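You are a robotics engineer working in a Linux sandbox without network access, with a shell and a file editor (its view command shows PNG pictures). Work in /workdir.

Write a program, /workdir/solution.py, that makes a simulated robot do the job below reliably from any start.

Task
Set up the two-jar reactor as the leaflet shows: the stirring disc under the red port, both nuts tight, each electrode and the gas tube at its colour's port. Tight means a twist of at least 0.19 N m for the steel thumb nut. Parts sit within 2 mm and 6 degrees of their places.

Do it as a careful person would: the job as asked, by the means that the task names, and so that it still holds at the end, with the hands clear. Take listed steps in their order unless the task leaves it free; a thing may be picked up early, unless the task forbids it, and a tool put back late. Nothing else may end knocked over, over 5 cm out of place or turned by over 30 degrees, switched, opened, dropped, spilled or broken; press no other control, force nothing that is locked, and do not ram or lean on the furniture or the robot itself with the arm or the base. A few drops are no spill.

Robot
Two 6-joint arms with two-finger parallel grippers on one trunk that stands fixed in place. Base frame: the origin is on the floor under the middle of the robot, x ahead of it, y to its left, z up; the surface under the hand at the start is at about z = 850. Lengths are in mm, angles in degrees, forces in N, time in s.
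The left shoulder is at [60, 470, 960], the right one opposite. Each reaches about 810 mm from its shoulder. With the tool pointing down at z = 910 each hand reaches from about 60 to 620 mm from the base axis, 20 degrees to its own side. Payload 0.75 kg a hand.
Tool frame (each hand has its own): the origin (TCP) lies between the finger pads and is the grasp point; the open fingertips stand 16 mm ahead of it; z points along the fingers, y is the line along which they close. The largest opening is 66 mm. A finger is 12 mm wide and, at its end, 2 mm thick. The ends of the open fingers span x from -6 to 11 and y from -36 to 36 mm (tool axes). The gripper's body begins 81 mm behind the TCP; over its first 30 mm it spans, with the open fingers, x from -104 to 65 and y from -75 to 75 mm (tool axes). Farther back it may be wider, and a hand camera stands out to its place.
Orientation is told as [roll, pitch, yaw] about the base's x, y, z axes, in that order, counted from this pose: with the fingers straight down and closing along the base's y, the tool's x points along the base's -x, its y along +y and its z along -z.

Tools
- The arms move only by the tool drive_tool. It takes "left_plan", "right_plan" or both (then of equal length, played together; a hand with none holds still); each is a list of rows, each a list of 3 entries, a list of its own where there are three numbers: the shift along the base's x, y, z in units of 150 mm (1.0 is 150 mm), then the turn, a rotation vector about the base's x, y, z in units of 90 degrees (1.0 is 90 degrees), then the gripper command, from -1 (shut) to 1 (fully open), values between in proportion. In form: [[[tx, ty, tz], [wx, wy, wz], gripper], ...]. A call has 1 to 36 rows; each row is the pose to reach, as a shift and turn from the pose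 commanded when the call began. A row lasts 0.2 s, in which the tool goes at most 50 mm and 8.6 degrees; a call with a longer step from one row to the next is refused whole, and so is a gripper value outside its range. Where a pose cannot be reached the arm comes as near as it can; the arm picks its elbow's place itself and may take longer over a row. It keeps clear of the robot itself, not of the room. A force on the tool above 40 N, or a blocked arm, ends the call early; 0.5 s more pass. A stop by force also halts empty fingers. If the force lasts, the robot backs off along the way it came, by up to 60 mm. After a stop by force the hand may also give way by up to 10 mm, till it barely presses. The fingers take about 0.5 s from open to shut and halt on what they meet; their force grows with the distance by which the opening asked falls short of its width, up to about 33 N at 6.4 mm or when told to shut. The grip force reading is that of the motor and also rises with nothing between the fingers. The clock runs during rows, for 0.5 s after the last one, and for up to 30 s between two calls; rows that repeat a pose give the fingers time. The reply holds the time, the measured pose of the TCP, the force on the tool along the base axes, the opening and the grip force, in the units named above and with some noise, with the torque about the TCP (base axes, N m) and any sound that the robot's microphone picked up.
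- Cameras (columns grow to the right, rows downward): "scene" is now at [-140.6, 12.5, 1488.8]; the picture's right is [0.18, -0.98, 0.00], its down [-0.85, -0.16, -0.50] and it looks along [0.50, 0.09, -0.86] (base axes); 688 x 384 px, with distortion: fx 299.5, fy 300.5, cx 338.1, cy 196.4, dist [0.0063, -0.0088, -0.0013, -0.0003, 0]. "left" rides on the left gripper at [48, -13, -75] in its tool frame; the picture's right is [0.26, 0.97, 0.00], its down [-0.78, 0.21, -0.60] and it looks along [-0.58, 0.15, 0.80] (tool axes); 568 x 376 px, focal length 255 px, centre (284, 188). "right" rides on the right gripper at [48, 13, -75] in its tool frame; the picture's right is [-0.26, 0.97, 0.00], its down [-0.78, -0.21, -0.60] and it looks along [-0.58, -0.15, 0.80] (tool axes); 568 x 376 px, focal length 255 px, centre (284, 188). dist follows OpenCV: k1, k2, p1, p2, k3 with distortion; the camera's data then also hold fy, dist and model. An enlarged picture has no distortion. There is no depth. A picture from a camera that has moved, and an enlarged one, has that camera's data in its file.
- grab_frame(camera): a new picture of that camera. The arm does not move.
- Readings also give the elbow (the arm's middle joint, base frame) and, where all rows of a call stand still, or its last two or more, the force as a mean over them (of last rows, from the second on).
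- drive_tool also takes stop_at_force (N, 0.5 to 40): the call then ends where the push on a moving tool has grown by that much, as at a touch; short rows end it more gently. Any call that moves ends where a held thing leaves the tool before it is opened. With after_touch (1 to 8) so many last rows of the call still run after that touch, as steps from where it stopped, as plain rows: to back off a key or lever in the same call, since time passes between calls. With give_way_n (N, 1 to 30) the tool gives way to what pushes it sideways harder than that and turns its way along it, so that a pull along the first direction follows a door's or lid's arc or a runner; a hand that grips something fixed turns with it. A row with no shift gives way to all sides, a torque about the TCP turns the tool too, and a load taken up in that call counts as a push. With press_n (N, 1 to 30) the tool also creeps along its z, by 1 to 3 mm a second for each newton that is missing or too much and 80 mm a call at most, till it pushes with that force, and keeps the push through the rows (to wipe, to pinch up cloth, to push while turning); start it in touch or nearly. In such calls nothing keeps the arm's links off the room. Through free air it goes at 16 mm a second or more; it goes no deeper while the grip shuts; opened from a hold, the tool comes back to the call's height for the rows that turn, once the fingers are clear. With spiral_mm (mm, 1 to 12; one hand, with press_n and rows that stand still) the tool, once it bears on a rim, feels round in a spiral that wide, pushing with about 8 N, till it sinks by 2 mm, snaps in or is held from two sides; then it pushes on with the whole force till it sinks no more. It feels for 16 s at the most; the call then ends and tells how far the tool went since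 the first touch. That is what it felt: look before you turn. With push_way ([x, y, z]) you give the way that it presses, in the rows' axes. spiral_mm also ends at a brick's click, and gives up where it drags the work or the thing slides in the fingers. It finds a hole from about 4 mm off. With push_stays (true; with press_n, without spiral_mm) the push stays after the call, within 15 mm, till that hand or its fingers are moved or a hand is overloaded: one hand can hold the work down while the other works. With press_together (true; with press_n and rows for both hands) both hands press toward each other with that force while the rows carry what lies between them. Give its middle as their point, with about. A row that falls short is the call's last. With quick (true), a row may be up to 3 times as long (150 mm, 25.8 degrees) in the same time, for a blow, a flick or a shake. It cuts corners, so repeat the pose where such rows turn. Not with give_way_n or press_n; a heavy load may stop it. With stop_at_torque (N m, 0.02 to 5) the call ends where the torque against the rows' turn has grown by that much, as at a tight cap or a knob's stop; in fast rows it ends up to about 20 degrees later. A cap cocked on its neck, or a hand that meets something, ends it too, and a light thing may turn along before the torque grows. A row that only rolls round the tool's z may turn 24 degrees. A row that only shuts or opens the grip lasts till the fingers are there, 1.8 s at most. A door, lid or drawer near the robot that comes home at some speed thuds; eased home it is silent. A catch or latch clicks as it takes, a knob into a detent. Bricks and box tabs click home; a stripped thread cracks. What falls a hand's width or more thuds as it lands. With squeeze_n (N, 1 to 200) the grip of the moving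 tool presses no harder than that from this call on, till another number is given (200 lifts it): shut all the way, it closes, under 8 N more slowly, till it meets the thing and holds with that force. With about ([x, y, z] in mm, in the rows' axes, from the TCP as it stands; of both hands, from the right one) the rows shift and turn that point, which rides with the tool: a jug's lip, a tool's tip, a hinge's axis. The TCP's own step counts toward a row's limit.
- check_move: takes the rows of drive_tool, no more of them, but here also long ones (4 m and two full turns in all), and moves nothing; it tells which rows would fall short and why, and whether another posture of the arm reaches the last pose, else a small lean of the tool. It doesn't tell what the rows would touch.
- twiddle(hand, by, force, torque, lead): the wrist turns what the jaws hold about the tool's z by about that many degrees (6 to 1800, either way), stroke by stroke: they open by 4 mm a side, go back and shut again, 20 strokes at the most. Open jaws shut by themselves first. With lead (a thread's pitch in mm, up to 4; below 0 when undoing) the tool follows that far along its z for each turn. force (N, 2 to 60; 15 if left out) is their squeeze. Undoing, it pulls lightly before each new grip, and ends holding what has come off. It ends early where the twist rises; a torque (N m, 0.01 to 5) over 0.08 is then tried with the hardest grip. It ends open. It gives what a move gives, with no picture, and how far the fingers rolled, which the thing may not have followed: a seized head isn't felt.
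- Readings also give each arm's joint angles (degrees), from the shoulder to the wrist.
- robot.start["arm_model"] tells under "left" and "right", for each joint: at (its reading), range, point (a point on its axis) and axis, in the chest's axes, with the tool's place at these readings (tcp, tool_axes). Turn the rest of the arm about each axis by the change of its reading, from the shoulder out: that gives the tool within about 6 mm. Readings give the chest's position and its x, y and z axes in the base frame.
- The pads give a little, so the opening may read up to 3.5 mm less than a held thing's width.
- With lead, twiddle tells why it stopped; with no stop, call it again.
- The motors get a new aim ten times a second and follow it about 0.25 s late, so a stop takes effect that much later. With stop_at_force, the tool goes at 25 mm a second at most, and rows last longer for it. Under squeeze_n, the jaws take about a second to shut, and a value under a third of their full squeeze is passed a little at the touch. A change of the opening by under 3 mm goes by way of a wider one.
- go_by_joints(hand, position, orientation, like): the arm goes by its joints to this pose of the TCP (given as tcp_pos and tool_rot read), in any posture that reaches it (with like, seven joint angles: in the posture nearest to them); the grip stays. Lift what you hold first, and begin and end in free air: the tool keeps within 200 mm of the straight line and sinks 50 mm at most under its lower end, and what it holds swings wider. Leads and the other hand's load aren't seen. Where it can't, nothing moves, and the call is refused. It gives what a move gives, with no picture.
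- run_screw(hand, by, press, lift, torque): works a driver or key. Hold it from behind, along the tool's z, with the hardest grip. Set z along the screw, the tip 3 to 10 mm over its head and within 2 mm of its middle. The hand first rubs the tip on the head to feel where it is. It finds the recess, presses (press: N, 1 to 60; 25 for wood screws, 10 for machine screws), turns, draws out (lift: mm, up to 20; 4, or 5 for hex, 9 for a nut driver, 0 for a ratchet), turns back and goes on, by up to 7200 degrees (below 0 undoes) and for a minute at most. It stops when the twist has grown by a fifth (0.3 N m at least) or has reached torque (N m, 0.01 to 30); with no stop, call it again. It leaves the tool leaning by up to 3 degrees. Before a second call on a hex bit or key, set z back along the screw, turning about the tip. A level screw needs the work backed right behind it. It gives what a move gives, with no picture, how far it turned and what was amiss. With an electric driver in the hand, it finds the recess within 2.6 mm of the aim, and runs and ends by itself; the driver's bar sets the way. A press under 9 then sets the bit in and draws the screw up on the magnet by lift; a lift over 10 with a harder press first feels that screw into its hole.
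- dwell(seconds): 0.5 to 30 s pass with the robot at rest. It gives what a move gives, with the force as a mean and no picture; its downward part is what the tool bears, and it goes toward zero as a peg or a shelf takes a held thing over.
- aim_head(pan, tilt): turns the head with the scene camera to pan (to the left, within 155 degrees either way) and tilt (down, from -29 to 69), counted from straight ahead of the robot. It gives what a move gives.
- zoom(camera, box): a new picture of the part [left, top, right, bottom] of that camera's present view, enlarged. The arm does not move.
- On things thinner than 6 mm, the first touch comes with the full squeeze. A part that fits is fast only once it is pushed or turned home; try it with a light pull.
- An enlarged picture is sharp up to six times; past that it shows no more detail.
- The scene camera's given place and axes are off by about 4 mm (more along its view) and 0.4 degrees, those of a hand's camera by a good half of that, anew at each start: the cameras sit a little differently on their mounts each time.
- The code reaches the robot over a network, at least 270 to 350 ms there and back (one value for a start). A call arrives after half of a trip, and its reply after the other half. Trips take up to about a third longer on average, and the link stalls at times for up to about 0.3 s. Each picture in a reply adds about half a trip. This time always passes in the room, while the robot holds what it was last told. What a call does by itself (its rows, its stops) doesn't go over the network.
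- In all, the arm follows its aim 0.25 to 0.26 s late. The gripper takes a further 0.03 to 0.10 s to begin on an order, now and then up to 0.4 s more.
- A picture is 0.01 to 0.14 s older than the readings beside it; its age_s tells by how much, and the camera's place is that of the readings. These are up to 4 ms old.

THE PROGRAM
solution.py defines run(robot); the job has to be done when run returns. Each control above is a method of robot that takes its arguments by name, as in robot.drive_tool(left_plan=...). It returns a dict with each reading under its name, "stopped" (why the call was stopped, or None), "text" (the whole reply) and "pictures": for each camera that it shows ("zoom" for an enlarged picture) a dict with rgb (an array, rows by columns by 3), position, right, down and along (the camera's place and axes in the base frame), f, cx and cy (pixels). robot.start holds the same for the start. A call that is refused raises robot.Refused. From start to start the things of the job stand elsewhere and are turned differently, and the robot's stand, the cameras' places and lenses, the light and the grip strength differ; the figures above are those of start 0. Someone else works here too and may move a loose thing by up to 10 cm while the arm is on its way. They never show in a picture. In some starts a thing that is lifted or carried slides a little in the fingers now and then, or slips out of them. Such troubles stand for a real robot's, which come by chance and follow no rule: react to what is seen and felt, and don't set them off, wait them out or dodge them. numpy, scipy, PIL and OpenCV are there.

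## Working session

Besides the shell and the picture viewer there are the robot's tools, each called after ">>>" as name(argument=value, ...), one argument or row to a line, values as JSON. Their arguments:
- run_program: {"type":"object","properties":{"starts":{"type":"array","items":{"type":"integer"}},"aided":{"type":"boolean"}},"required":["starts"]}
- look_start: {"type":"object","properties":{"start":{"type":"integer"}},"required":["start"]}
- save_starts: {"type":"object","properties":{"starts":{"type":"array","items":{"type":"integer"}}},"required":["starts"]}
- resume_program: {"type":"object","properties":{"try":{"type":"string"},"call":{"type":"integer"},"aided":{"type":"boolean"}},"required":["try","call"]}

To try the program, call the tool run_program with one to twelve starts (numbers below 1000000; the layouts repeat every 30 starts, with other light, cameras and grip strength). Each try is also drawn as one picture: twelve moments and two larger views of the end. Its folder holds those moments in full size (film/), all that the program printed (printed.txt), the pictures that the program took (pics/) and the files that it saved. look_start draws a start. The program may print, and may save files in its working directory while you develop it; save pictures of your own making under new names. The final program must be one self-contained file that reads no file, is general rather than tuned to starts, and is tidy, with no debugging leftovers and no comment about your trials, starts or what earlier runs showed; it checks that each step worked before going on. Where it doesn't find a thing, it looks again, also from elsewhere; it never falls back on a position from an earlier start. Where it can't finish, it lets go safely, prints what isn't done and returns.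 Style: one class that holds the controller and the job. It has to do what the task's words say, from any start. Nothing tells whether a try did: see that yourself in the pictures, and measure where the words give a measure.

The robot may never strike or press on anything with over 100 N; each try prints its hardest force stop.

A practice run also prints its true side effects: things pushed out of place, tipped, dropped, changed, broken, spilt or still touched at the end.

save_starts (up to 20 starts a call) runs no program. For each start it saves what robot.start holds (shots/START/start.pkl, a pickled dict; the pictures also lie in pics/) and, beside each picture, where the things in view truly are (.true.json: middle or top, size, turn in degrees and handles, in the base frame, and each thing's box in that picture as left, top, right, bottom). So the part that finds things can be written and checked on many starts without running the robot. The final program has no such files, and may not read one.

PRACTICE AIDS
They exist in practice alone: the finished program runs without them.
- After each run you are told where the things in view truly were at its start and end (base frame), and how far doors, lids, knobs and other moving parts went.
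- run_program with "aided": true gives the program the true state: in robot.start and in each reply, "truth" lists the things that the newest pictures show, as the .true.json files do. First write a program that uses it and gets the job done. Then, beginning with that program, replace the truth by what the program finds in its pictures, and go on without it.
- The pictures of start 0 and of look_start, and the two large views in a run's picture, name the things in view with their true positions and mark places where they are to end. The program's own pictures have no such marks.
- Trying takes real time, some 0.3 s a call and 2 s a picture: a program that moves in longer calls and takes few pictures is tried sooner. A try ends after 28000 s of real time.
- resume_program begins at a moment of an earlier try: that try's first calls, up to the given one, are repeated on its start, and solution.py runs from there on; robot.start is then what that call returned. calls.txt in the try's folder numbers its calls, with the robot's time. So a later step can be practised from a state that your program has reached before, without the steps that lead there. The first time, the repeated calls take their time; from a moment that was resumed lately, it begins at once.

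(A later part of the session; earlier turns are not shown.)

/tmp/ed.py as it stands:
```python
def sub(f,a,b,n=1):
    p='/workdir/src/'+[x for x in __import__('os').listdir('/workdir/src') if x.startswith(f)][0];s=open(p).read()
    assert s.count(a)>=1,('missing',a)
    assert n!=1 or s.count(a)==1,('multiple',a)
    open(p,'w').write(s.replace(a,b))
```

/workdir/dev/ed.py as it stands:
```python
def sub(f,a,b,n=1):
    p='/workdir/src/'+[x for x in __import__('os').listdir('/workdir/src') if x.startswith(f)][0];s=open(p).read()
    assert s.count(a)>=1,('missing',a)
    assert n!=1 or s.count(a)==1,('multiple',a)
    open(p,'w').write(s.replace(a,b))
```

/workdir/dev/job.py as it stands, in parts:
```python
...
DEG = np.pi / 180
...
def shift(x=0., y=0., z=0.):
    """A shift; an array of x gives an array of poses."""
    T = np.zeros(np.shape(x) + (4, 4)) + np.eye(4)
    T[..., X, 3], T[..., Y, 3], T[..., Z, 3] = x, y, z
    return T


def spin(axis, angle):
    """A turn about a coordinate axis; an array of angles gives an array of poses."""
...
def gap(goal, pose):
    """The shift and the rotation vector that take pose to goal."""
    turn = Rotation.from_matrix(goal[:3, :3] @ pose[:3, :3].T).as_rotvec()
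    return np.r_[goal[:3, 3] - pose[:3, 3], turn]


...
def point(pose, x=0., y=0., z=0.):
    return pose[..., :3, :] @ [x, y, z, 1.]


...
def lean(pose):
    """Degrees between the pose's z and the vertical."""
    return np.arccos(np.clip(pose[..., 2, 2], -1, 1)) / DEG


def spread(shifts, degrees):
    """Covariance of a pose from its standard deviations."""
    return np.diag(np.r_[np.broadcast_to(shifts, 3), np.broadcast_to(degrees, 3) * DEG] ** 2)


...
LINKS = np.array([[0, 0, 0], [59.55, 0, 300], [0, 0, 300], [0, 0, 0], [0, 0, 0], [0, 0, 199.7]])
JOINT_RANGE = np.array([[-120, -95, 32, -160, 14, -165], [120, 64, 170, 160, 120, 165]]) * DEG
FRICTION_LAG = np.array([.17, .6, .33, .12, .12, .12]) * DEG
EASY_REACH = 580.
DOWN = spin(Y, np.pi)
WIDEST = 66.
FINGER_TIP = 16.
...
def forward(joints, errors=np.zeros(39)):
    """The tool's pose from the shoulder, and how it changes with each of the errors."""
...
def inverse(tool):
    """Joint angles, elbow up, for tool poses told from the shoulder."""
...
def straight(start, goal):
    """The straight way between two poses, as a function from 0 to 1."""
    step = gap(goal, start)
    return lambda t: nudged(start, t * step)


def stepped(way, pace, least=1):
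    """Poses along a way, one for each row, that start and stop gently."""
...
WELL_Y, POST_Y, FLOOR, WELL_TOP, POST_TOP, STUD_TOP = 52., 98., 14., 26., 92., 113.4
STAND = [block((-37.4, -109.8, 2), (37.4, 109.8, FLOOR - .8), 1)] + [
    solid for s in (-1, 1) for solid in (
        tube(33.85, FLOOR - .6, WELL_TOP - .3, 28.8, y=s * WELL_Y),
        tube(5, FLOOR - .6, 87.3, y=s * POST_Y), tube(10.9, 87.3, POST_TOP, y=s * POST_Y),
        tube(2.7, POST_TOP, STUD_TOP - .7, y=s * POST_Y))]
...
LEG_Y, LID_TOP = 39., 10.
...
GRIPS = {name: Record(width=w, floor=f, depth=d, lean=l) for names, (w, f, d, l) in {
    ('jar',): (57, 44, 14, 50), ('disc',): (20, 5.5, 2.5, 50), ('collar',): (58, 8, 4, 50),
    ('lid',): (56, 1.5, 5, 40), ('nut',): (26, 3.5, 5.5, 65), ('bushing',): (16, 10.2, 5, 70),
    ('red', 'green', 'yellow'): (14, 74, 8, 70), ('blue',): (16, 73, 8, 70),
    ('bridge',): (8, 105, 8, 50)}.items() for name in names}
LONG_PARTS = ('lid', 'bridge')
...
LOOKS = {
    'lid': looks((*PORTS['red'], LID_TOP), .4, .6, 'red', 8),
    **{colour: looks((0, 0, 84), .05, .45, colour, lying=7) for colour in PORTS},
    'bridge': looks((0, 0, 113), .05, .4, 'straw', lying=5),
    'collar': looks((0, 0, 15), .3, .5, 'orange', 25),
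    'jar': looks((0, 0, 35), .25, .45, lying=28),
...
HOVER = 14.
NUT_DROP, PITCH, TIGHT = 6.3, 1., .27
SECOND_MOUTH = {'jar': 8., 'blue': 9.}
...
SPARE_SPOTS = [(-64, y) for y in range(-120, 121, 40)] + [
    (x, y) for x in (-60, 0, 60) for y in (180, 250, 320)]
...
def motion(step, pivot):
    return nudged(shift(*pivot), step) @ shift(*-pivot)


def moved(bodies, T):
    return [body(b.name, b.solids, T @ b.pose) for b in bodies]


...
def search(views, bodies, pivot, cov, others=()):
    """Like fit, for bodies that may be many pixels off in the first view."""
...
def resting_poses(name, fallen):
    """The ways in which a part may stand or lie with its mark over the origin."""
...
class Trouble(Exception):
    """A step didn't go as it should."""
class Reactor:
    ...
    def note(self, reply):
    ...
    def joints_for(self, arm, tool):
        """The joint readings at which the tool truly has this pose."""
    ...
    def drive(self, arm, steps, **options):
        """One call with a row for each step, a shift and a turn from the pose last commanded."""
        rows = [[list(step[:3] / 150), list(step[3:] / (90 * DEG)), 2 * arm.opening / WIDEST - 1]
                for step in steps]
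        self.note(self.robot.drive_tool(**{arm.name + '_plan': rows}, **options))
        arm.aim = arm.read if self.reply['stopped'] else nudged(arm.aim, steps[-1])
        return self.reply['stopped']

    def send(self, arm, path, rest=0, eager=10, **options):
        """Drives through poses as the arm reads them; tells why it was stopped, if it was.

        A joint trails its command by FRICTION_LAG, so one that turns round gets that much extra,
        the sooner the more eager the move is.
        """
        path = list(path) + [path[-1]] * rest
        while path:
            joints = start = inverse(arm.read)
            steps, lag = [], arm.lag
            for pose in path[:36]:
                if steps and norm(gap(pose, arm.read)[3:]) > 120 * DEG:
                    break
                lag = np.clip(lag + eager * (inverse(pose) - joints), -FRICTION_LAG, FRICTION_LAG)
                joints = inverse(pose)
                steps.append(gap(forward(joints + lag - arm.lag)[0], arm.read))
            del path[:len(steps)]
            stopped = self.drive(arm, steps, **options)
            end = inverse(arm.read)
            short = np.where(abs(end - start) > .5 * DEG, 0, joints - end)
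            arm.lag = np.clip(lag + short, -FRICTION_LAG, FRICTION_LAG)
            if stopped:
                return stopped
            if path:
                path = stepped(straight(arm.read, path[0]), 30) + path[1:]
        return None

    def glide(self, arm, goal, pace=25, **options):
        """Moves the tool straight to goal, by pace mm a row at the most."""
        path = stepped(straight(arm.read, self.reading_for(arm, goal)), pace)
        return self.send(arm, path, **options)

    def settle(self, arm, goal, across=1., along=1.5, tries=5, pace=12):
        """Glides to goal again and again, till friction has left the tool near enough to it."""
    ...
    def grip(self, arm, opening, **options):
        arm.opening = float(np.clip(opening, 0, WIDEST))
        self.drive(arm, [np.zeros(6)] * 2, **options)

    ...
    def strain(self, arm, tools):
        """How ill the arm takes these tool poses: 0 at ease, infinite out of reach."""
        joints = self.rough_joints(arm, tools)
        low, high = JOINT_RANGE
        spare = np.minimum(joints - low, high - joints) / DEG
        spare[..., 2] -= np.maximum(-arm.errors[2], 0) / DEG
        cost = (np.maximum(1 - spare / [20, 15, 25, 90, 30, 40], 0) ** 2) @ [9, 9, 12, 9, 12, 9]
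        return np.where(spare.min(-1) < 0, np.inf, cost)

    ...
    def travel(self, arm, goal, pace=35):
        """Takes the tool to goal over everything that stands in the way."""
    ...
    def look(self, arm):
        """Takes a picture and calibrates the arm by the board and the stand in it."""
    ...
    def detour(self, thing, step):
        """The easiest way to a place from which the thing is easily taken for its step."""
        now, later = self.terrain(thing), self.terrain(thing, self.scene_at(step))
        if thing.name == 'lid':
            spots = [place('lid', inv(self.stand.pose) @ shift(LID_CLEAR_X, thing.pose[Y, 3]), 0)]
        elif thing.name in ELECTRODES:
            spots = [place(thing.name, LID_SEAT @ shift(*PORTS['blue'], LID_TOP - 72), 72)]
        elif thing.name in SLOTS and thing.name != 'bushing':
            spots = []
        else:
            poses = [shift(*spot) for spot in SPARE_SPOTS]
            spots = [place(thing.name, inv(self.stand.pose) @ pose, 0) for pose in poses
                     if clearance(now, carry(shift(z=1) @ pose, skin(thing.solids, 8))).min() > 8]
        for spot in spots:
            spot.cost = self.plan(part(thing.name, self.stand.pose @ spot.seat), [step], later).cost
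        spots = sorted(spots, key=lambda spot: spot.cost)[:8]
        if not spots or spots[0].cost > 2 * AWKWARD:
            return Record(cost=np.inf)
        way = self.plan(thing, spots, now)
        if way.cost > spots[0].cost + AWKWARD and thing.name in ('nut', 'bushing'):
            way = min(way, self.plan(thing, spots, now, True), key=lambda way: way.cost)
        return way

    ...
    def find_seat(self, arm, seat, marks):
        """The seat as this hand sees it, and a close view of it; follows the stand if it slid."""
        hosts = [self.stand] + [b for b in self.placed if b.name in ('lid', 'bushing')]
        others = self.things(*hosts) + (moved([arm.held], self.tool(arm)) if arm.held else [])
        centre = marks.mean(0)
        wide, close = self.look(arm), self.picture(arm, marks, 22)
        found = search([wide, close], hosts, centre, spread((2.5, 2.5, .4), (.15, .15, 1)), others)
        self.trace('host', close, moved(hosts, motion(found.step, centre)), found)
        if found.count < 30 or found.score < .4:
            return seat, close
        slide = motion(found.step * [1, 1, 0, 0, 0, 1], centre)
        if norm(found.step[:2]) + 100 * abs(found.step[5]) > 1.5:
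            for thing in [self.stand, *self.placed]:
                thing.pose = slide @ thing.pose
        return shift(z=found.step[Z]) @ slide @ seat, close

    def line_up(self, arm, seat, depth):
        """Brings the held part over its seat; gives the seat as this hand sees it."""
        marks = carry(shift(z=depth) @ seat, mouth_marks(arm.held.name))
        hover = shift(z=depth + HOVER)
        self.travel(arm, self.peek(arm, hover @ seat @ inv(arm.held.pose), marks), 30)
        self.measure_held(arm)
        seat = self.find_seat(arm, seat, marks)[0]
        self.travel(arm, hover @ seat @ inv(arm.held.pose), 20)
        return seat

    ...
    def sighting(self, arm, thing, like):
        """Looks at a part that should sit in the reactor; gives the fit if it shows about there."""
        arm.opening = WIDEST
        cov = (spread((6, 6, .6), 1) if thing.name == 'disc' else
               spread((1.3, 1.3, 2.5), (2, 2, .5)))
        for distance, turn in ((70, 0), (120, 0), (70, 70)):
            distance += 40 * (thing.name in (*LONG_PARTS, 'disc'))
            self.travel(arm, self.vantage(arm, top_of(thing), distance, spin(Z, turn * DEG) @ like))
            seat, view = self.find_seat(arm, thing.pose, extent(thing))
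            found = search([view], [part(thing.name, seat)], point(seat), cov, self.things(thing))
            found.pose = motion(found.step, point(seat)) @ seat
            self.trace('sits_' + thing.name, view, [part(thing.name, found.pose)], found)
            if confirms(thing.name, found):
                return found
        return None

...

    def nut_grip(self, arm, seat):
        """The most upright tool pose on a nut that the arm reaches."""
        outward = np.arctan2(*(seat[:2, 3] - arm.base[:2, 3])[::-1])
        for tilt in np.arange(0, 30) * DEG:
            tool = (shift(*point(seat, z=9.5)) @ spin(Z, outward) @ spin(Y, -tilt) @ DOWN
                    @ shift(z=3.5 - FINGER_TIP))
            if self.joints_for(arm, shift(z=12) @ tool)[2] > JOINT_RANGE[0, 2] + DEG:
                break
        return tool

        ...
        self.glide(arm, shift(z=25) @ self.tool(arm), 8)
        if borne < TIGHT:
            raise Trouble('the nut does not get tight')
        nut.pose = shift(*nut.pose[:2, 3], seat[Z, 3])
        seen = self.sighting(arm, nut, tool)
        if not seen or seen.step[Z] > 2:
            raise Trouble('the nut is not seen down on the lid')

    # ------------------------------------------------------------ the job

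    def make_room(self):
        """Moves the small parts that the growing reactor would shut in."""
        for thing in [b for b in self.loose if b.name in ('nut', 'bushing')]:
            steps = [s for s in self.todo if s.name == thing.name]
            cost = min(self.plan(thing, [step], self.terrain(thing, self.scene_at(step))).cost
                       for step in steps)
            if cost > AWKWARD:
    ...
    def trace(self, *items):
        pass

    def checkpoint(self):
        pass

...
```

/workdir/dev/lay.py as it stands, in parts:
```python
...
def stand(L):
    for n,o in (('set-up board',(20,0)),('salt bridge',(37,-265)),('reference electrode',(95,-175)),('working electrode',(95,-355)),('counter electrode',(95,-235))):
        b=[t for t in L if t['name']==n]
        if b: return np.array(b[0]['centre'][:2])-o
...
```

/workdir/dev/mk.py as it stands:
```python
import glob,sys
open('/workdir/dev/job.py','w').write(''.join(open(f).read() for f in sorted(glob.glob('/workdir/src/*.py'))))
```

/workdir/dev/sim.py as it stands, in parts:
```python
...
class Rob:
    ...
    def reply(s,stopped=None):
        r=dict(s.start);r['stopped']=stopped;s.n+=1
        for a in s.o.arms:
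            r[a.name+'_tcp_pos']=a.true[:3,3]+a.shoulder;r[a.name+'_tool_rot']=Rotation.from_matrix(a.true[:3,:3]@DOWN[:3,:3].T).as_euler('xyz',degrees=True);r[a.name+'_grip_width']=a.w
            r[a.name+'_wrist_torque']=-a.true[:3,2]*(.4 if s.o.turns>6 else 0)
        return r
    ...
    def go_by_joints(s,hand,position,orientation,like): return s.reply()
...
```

```bash
cd /workdir/dev && python3 - <<'E'
from ed import sub
sub('d', """            steps, lag = [], arm.lag
            for pose in path[:36]:
                if steps and norm(gap(pose, arm.read)[3:]) > 120 * DEG:
                    break
                lag = np.clip(lag + eager * (inverse(pose) - joints), -FRICTION_LAG, FRICTION_LAG)
                joints = inverse(pose)
                steps.append(gap(forward(joints + lag - arm.lag)[0], arm.read))
            del path[:len(steps)]
            stopped = self.drive(arm, steps, **options)
""", """            steps, lag, last = [np.zeros(6)], arm.lag, arm.read
            while path and len(steps) < 33 and norm(steps[-1][3:]) < 115 * DEG:
                lag = np.clip(lag + eager * (inverse(path[0]) - joints), -FRICTION_LAG, FRICTION_LAG)
                joints = inverse(path.pop(0))
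                pose = forward(joints + lag - arm.lag)[0]
                rows = int((norm(gap(pose, last).reshape(2, 3), axis=1) / LONGEST_ROW).max()) + 1
                steps += list(np.linspace(steps[-1], gap(pose, arm.read), rows + 1)[1:])
                last = pose
            stopped = self.drive(arm, steps[1:], **options)
""")
sub('d', """            if path:
                path = stepped(straight(arm.read, path[0]), 30) + path[1:]
""", "")
sub('a', "EASY_REACH = 580.\n", "EASY_REACH = 580.\nLONGEST_ROW = np.array([48, 8.2 * DEG])\n")
sub('a', "[[-120, -95, 32, -160, 14, -165]", "[[-120, -95, 23, -160, 14, -165]")
sub('d', "spare / [20, 15, 25, 90, 30, 40], 0) ** 2) @ [9, 9, 12, 9, 12, 9]", "spare / [20, 15, 32, 90, 30, 40], 0) ** 2) @ [9, 9, 26, 9, 12, 9]")

s=open('/workdir/src/e_handling.py').read()
a=s.index("    def nut_grip(");b=s.index("    # ------------------------------------------------------------ the job")
s=s[:a]+'''    def nut_grip(self, arm, nut):
        """The most upright tool pose that the arm reaches on a nut that is down on the lid."""
        spot = nut.pose[:2, 3]
        outward = np.arctan2(*(spot - arm.base[:2, 3])[::-1])
        for tilt in np.arange(0, 30) * DEG:
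            tool = (shift(*spot, POST_TOP + LID_TOP + 8.5) @ spin(Z, outward) @ spin(Y, -tilt)
                    @ DOWN @ shift(z=3.5 - FINGER_TIP))
            if self.joints_for(arm, shift(z=12) @ tool)[2] > 30 * DEG:
                break
        return tool

    def nut_height(self, arm, nut):
        """Looks at a nut on its stud, corrects its place and tells how high it is over the lid."""
        seen = self.sighting(arm, nut, self.nut_grip(arm, nut))
        if not seen:
            raise Trouble('the nut is not seen on its stud')
        nut.pose = shift(*seen.pose[:2, 3], nut.pose[Z, 3])
        return np.clip(seen.pose[Z, 3] - POST_TOP - LID_TOP, 0, NUT_DROP)

    def reset_aim(self, arm):
        """Commands the present pose outright, so that the commanded pose is known exactly."""
        pose = arm.read
        turn = Rotation.from_matrix(pose[:3, :3] @ DOWN[:3, :3].T).as_euler('xyz', degrees=True)
        with suppress(self.robot.Refused):
            self.note(self.robot.go_by_joints(
                hand=arm.name, position=list(pose[:3, 3] + arm.shoulder), orientation=list(turn),
                like=self.reply[arm.name + '_joint angles']))
            arm.aim = pose

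    def roll(self, arm, angle, pace, **options):
        """Turns the last joint alone to an angle, by pace a row; tells why it was stopped."""
        turn = angle - inverse(arm.read)[5]
        turns = np.linspace(0, turn, min(2 + int(abs(turn) / pace), 36))
        return self.drive(arm, np.outer(turns, np.r_[0, 0, 0, arm.aim[:3, Z]]), **options)

    def close_on_nut(self, arm, tool, opening):
        self.settle(arm, tool, 1., 1.3, 5)
        self.grip(arm, opening)
        self.trace('gripped', gap(self.tool(arm), tool), arm.width, arm.force)
        if arm.width < GRIPS['nut'].width - 3:
            raise Trouble('the fingers missed the nut on its stud')

    def leave_nut(self, arm):
        """Opens the fingers and lifts them straight up."""
        self.grip(arm, NUT_OPENING)
        self.glide(arm, shift(z=25) @ self.tool(arm), 8)

    def run_down(self, arm, nut):
        """Turns a nut down its stud with a light grip, stroke by stroke, till it resists."""
        height = self.nut_height(arm, nut)
        tool = self.nut_grip(arm, nut)
        rest = self.joints_for(arm, tool)[5]
        swing = min(1.6 * np.arcsin(6 / max(lean(tool @ DOWN), 6)), 140 * DEG)
        arm.opening = NUT_OPENING
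        self.travel(arm, shift(z=height + 20) @ tool)
        self.reset_aim(arm)
        self.trace('screw', arm.name, lean(tool @ DOWN), height)
        self.checkpoint()
        for _ in range(int((height + 4) / PITCH * np.pi / swing) + 2):
            self.grip(arm, NUT_OPENING)
            self.glide(arm, shift(z=height + 7) @ tool @ spin(Z, inverse(arm.read)[5] - rest), 8)
            self.roll(arm, -swing, 23 * DEG)
            start = shift(z=height) @ tool @ spin(Z, -swing - rest)
            self.trace('back', gap(self.tool(arm), start), arm.twist)
            self.close_on_nut(arm, start, GRIPS['nut'].width - 4.5)
            stopped = self.roll(arm, swing, (18 if height > 1.5 else 8) * DEG, stop_at_torque=.15)
            height = max(height - PITCH * (inverse(arm.read)[5] + swing) / (2 * np.pi), 0)
            nut.pose[Z, 3] = POST_TOP + LID_TOP + height
            self.trace('turned', (inverse(arm.read)[5] + swing) / DEG, height, gap(self.tool(arm), tool)[:3], arm.twist, arm.force, (stopped or '')[-90:-50])
            if stopped:
                break
        self.leave_nut(arm)

    def tighten(self, arm, nut):
        """Turns a nut by small steps with the full grip; gives the most twist that it bore."""
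        height = self.nut_height(arm, nut)
        tool = shift(z=height / 2) @ self.nut_grip(arm, nut)
        arm.opening = NUT_OPENING
        self.travel(arm, shift(z=15) @ tool)
        self.close_on_nut(arm, tool, 0)
        step = np.r_[0, 0, 0, 2 * DEG * arm.read[:3, Z]]
        borne = last = 0
        for count in range(36):
            stopped = self.drive(arm, [step] * 3)
            borne, last = max(borne, min(last, arm.twist)), arm.twist
            self.trace('tight', inverse(arm.read)[5] / DEG, arm.twist, gap(self.tool(arm), tool)[:3], stopped)
            if stopped or borne > TIGHT or (count > 16 and borne < .1):
                break
        self.drive(arm, [-step])
        self.leave_nut(arm)
        return borne

    def screw_on(self, nut):
        """Runs a nut that sits on its stud down to the lid and tightens it."""
        arm = min(self.arms, key=lambda arm: norm(arm.base[:2, 3] - nut.pose[:2, 3]))
        self.run_down(arm, nut)
        if self.tighten(arm, nut) < TIGHT:
            raise Trouble('the nut does not get tight')
        nut.pose[Z, 3] = POST_TOP + LID_TOP
        if self.nut_height(arm, nut) > 2.5:
            raise Trouble('the nut is not seen down on the lid')

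'''+s[b:]
open('/workdir/src/e_handling.py','w').write(s)
sub('b', "NUT_DROP, PITCH, TIGHT = 6.3, 1., .27", "NUT_DROP, NUT_OPENING, PITCH, TIGHT = 6.3, 44., 1., .25")

sub('e', """        found = search([wide, close], hosts, centre, spread((2.5, 2.5, .4), (.15, .15, 1)), others)
        self.trace('host', close, moved(hosts, motion(found.step, centre)), found)
        if found.count < 30 or found.score < .4:
            return seat, close
""", """        for slide, turn, match in ((2.5, 1, .4), (14, 5, .5)):
            cov = spread((slide, slide, .4), (.15, .15, turn))
            found = search([wide, close], hosts, centre, cov, others)
            self.trace('host', close, moved(hosts, motion(found.step, centre)), found)
            if found.count > 30 and found.score > match:
                break
        else:
            return seat, close
""")
sub('e', """        seat = self.find_seat(arm, seat, marks)[0]
        self.travel""", """        if (abs(point(inv(self.stand.pose) @ seat)[:2]) < STAND[0].b[:2]).all():
            seat = self.find_seat(arm, seat, marks)[0]
        else:
            self.look(arm)
        self.travel""")
sub('e', """        for distance, turn in ((70, 0), (120, 0), (70, 70)):
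            distance += 40 * (thing.name in (*LONG_PARTS, 'disc'))
""", """        on_stand = inv(self.stand.pose) @ thing.pose
        for distance, turn in ((70, 0), (120, 0), (70, 70)):
            thing.pose = self.stand.pose @ on_stand
            distance += 40 * (thing.name in (*LONG_PARTS, 'disc'))
""")
sub('e', """            poses = [shift(*spot) for spot in SPARE_SPOTS]
""", """            rests = [np.eye(4)]
            if lean(thing.pose) > 45 and LOOKS[thing.name].lying:
                rests += list(resting_poses(thing.name, True)[[7, 9, 11]])
            poses = [shift(*spot) @ rest for spot in SPARE_SPOTS for rest in rests]
""")
E
python3 mk.py; grep -n "def resting_poses" -A9 job.py
```

```text
869:def resting_poses(name, fallen):
870-    """The ways in which a part may stand or lie with its mark over the origin."""
871-    look = LOOKS[name]
872-    headings = compass(18 if name in ('jar', 'bushing') else 90)
873-    if fallen:
874-        return headings @ shift(z=look.lying) @ spin(Y, np.pi / 2) @ shift(*-look.mark)
875-    return headings @ shift(*-look.mark[:2]) if name == 'lid' else np.eye(4)[None]
876-
877-
878-def hints(view, name, spots, poses, things):
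```

```bash
cd /workdir; ls; ls dev src; wc -l src/*.py; cat solution.py
```

```text
dev
pics
runs
shots
sim.out
solution.py
src
src_bak1
src_bak2
start0
dev:
__pycache__
base.py
db.pkl
dims.py
ed.py
job.py
lay.py
m_finger.py
m_lid.py
m_stand.py
m_world.py
m_world2.py
m_world3.py
mk.py
mkdb.py
ov.py
plot.py
poses.pkl
replay.py
rv.py
shape.py
sheet.py
sim.py
t_ck.py
t_first.py
t_hard.py
t_hard2.py
t_hint.py
t_jar.py
t_kin.py
t_look.py
t_rival.py
t_scene.py
t_see.py
t_see2.py
t_sit.py
t_x.py
t_y.py
truth_11.pkl
truth_12.pkl
truth_14.pkl
truth_15.pkl
truth_17.pkl
truth_18.pkl
truth_3.pkl
truth_7.pkl
truth_8.pkl
truth_9.pkl
vis.py
wrap.py
x_jar.py

src:
a_geometry.py
b_things.py
c_vision.py
d_robot.py
e_handling.py
  351 src/a_geometry.py
  237 src/b_things.py
  353 src/c_vision.py
  458 src/d_robot.py
  573 src/e_handling.py
 1972 total
import sys
sys.path.insert(0,'/workdir/dev')
from wrap import *
def run(robot):
    Dev(robot).go()
```

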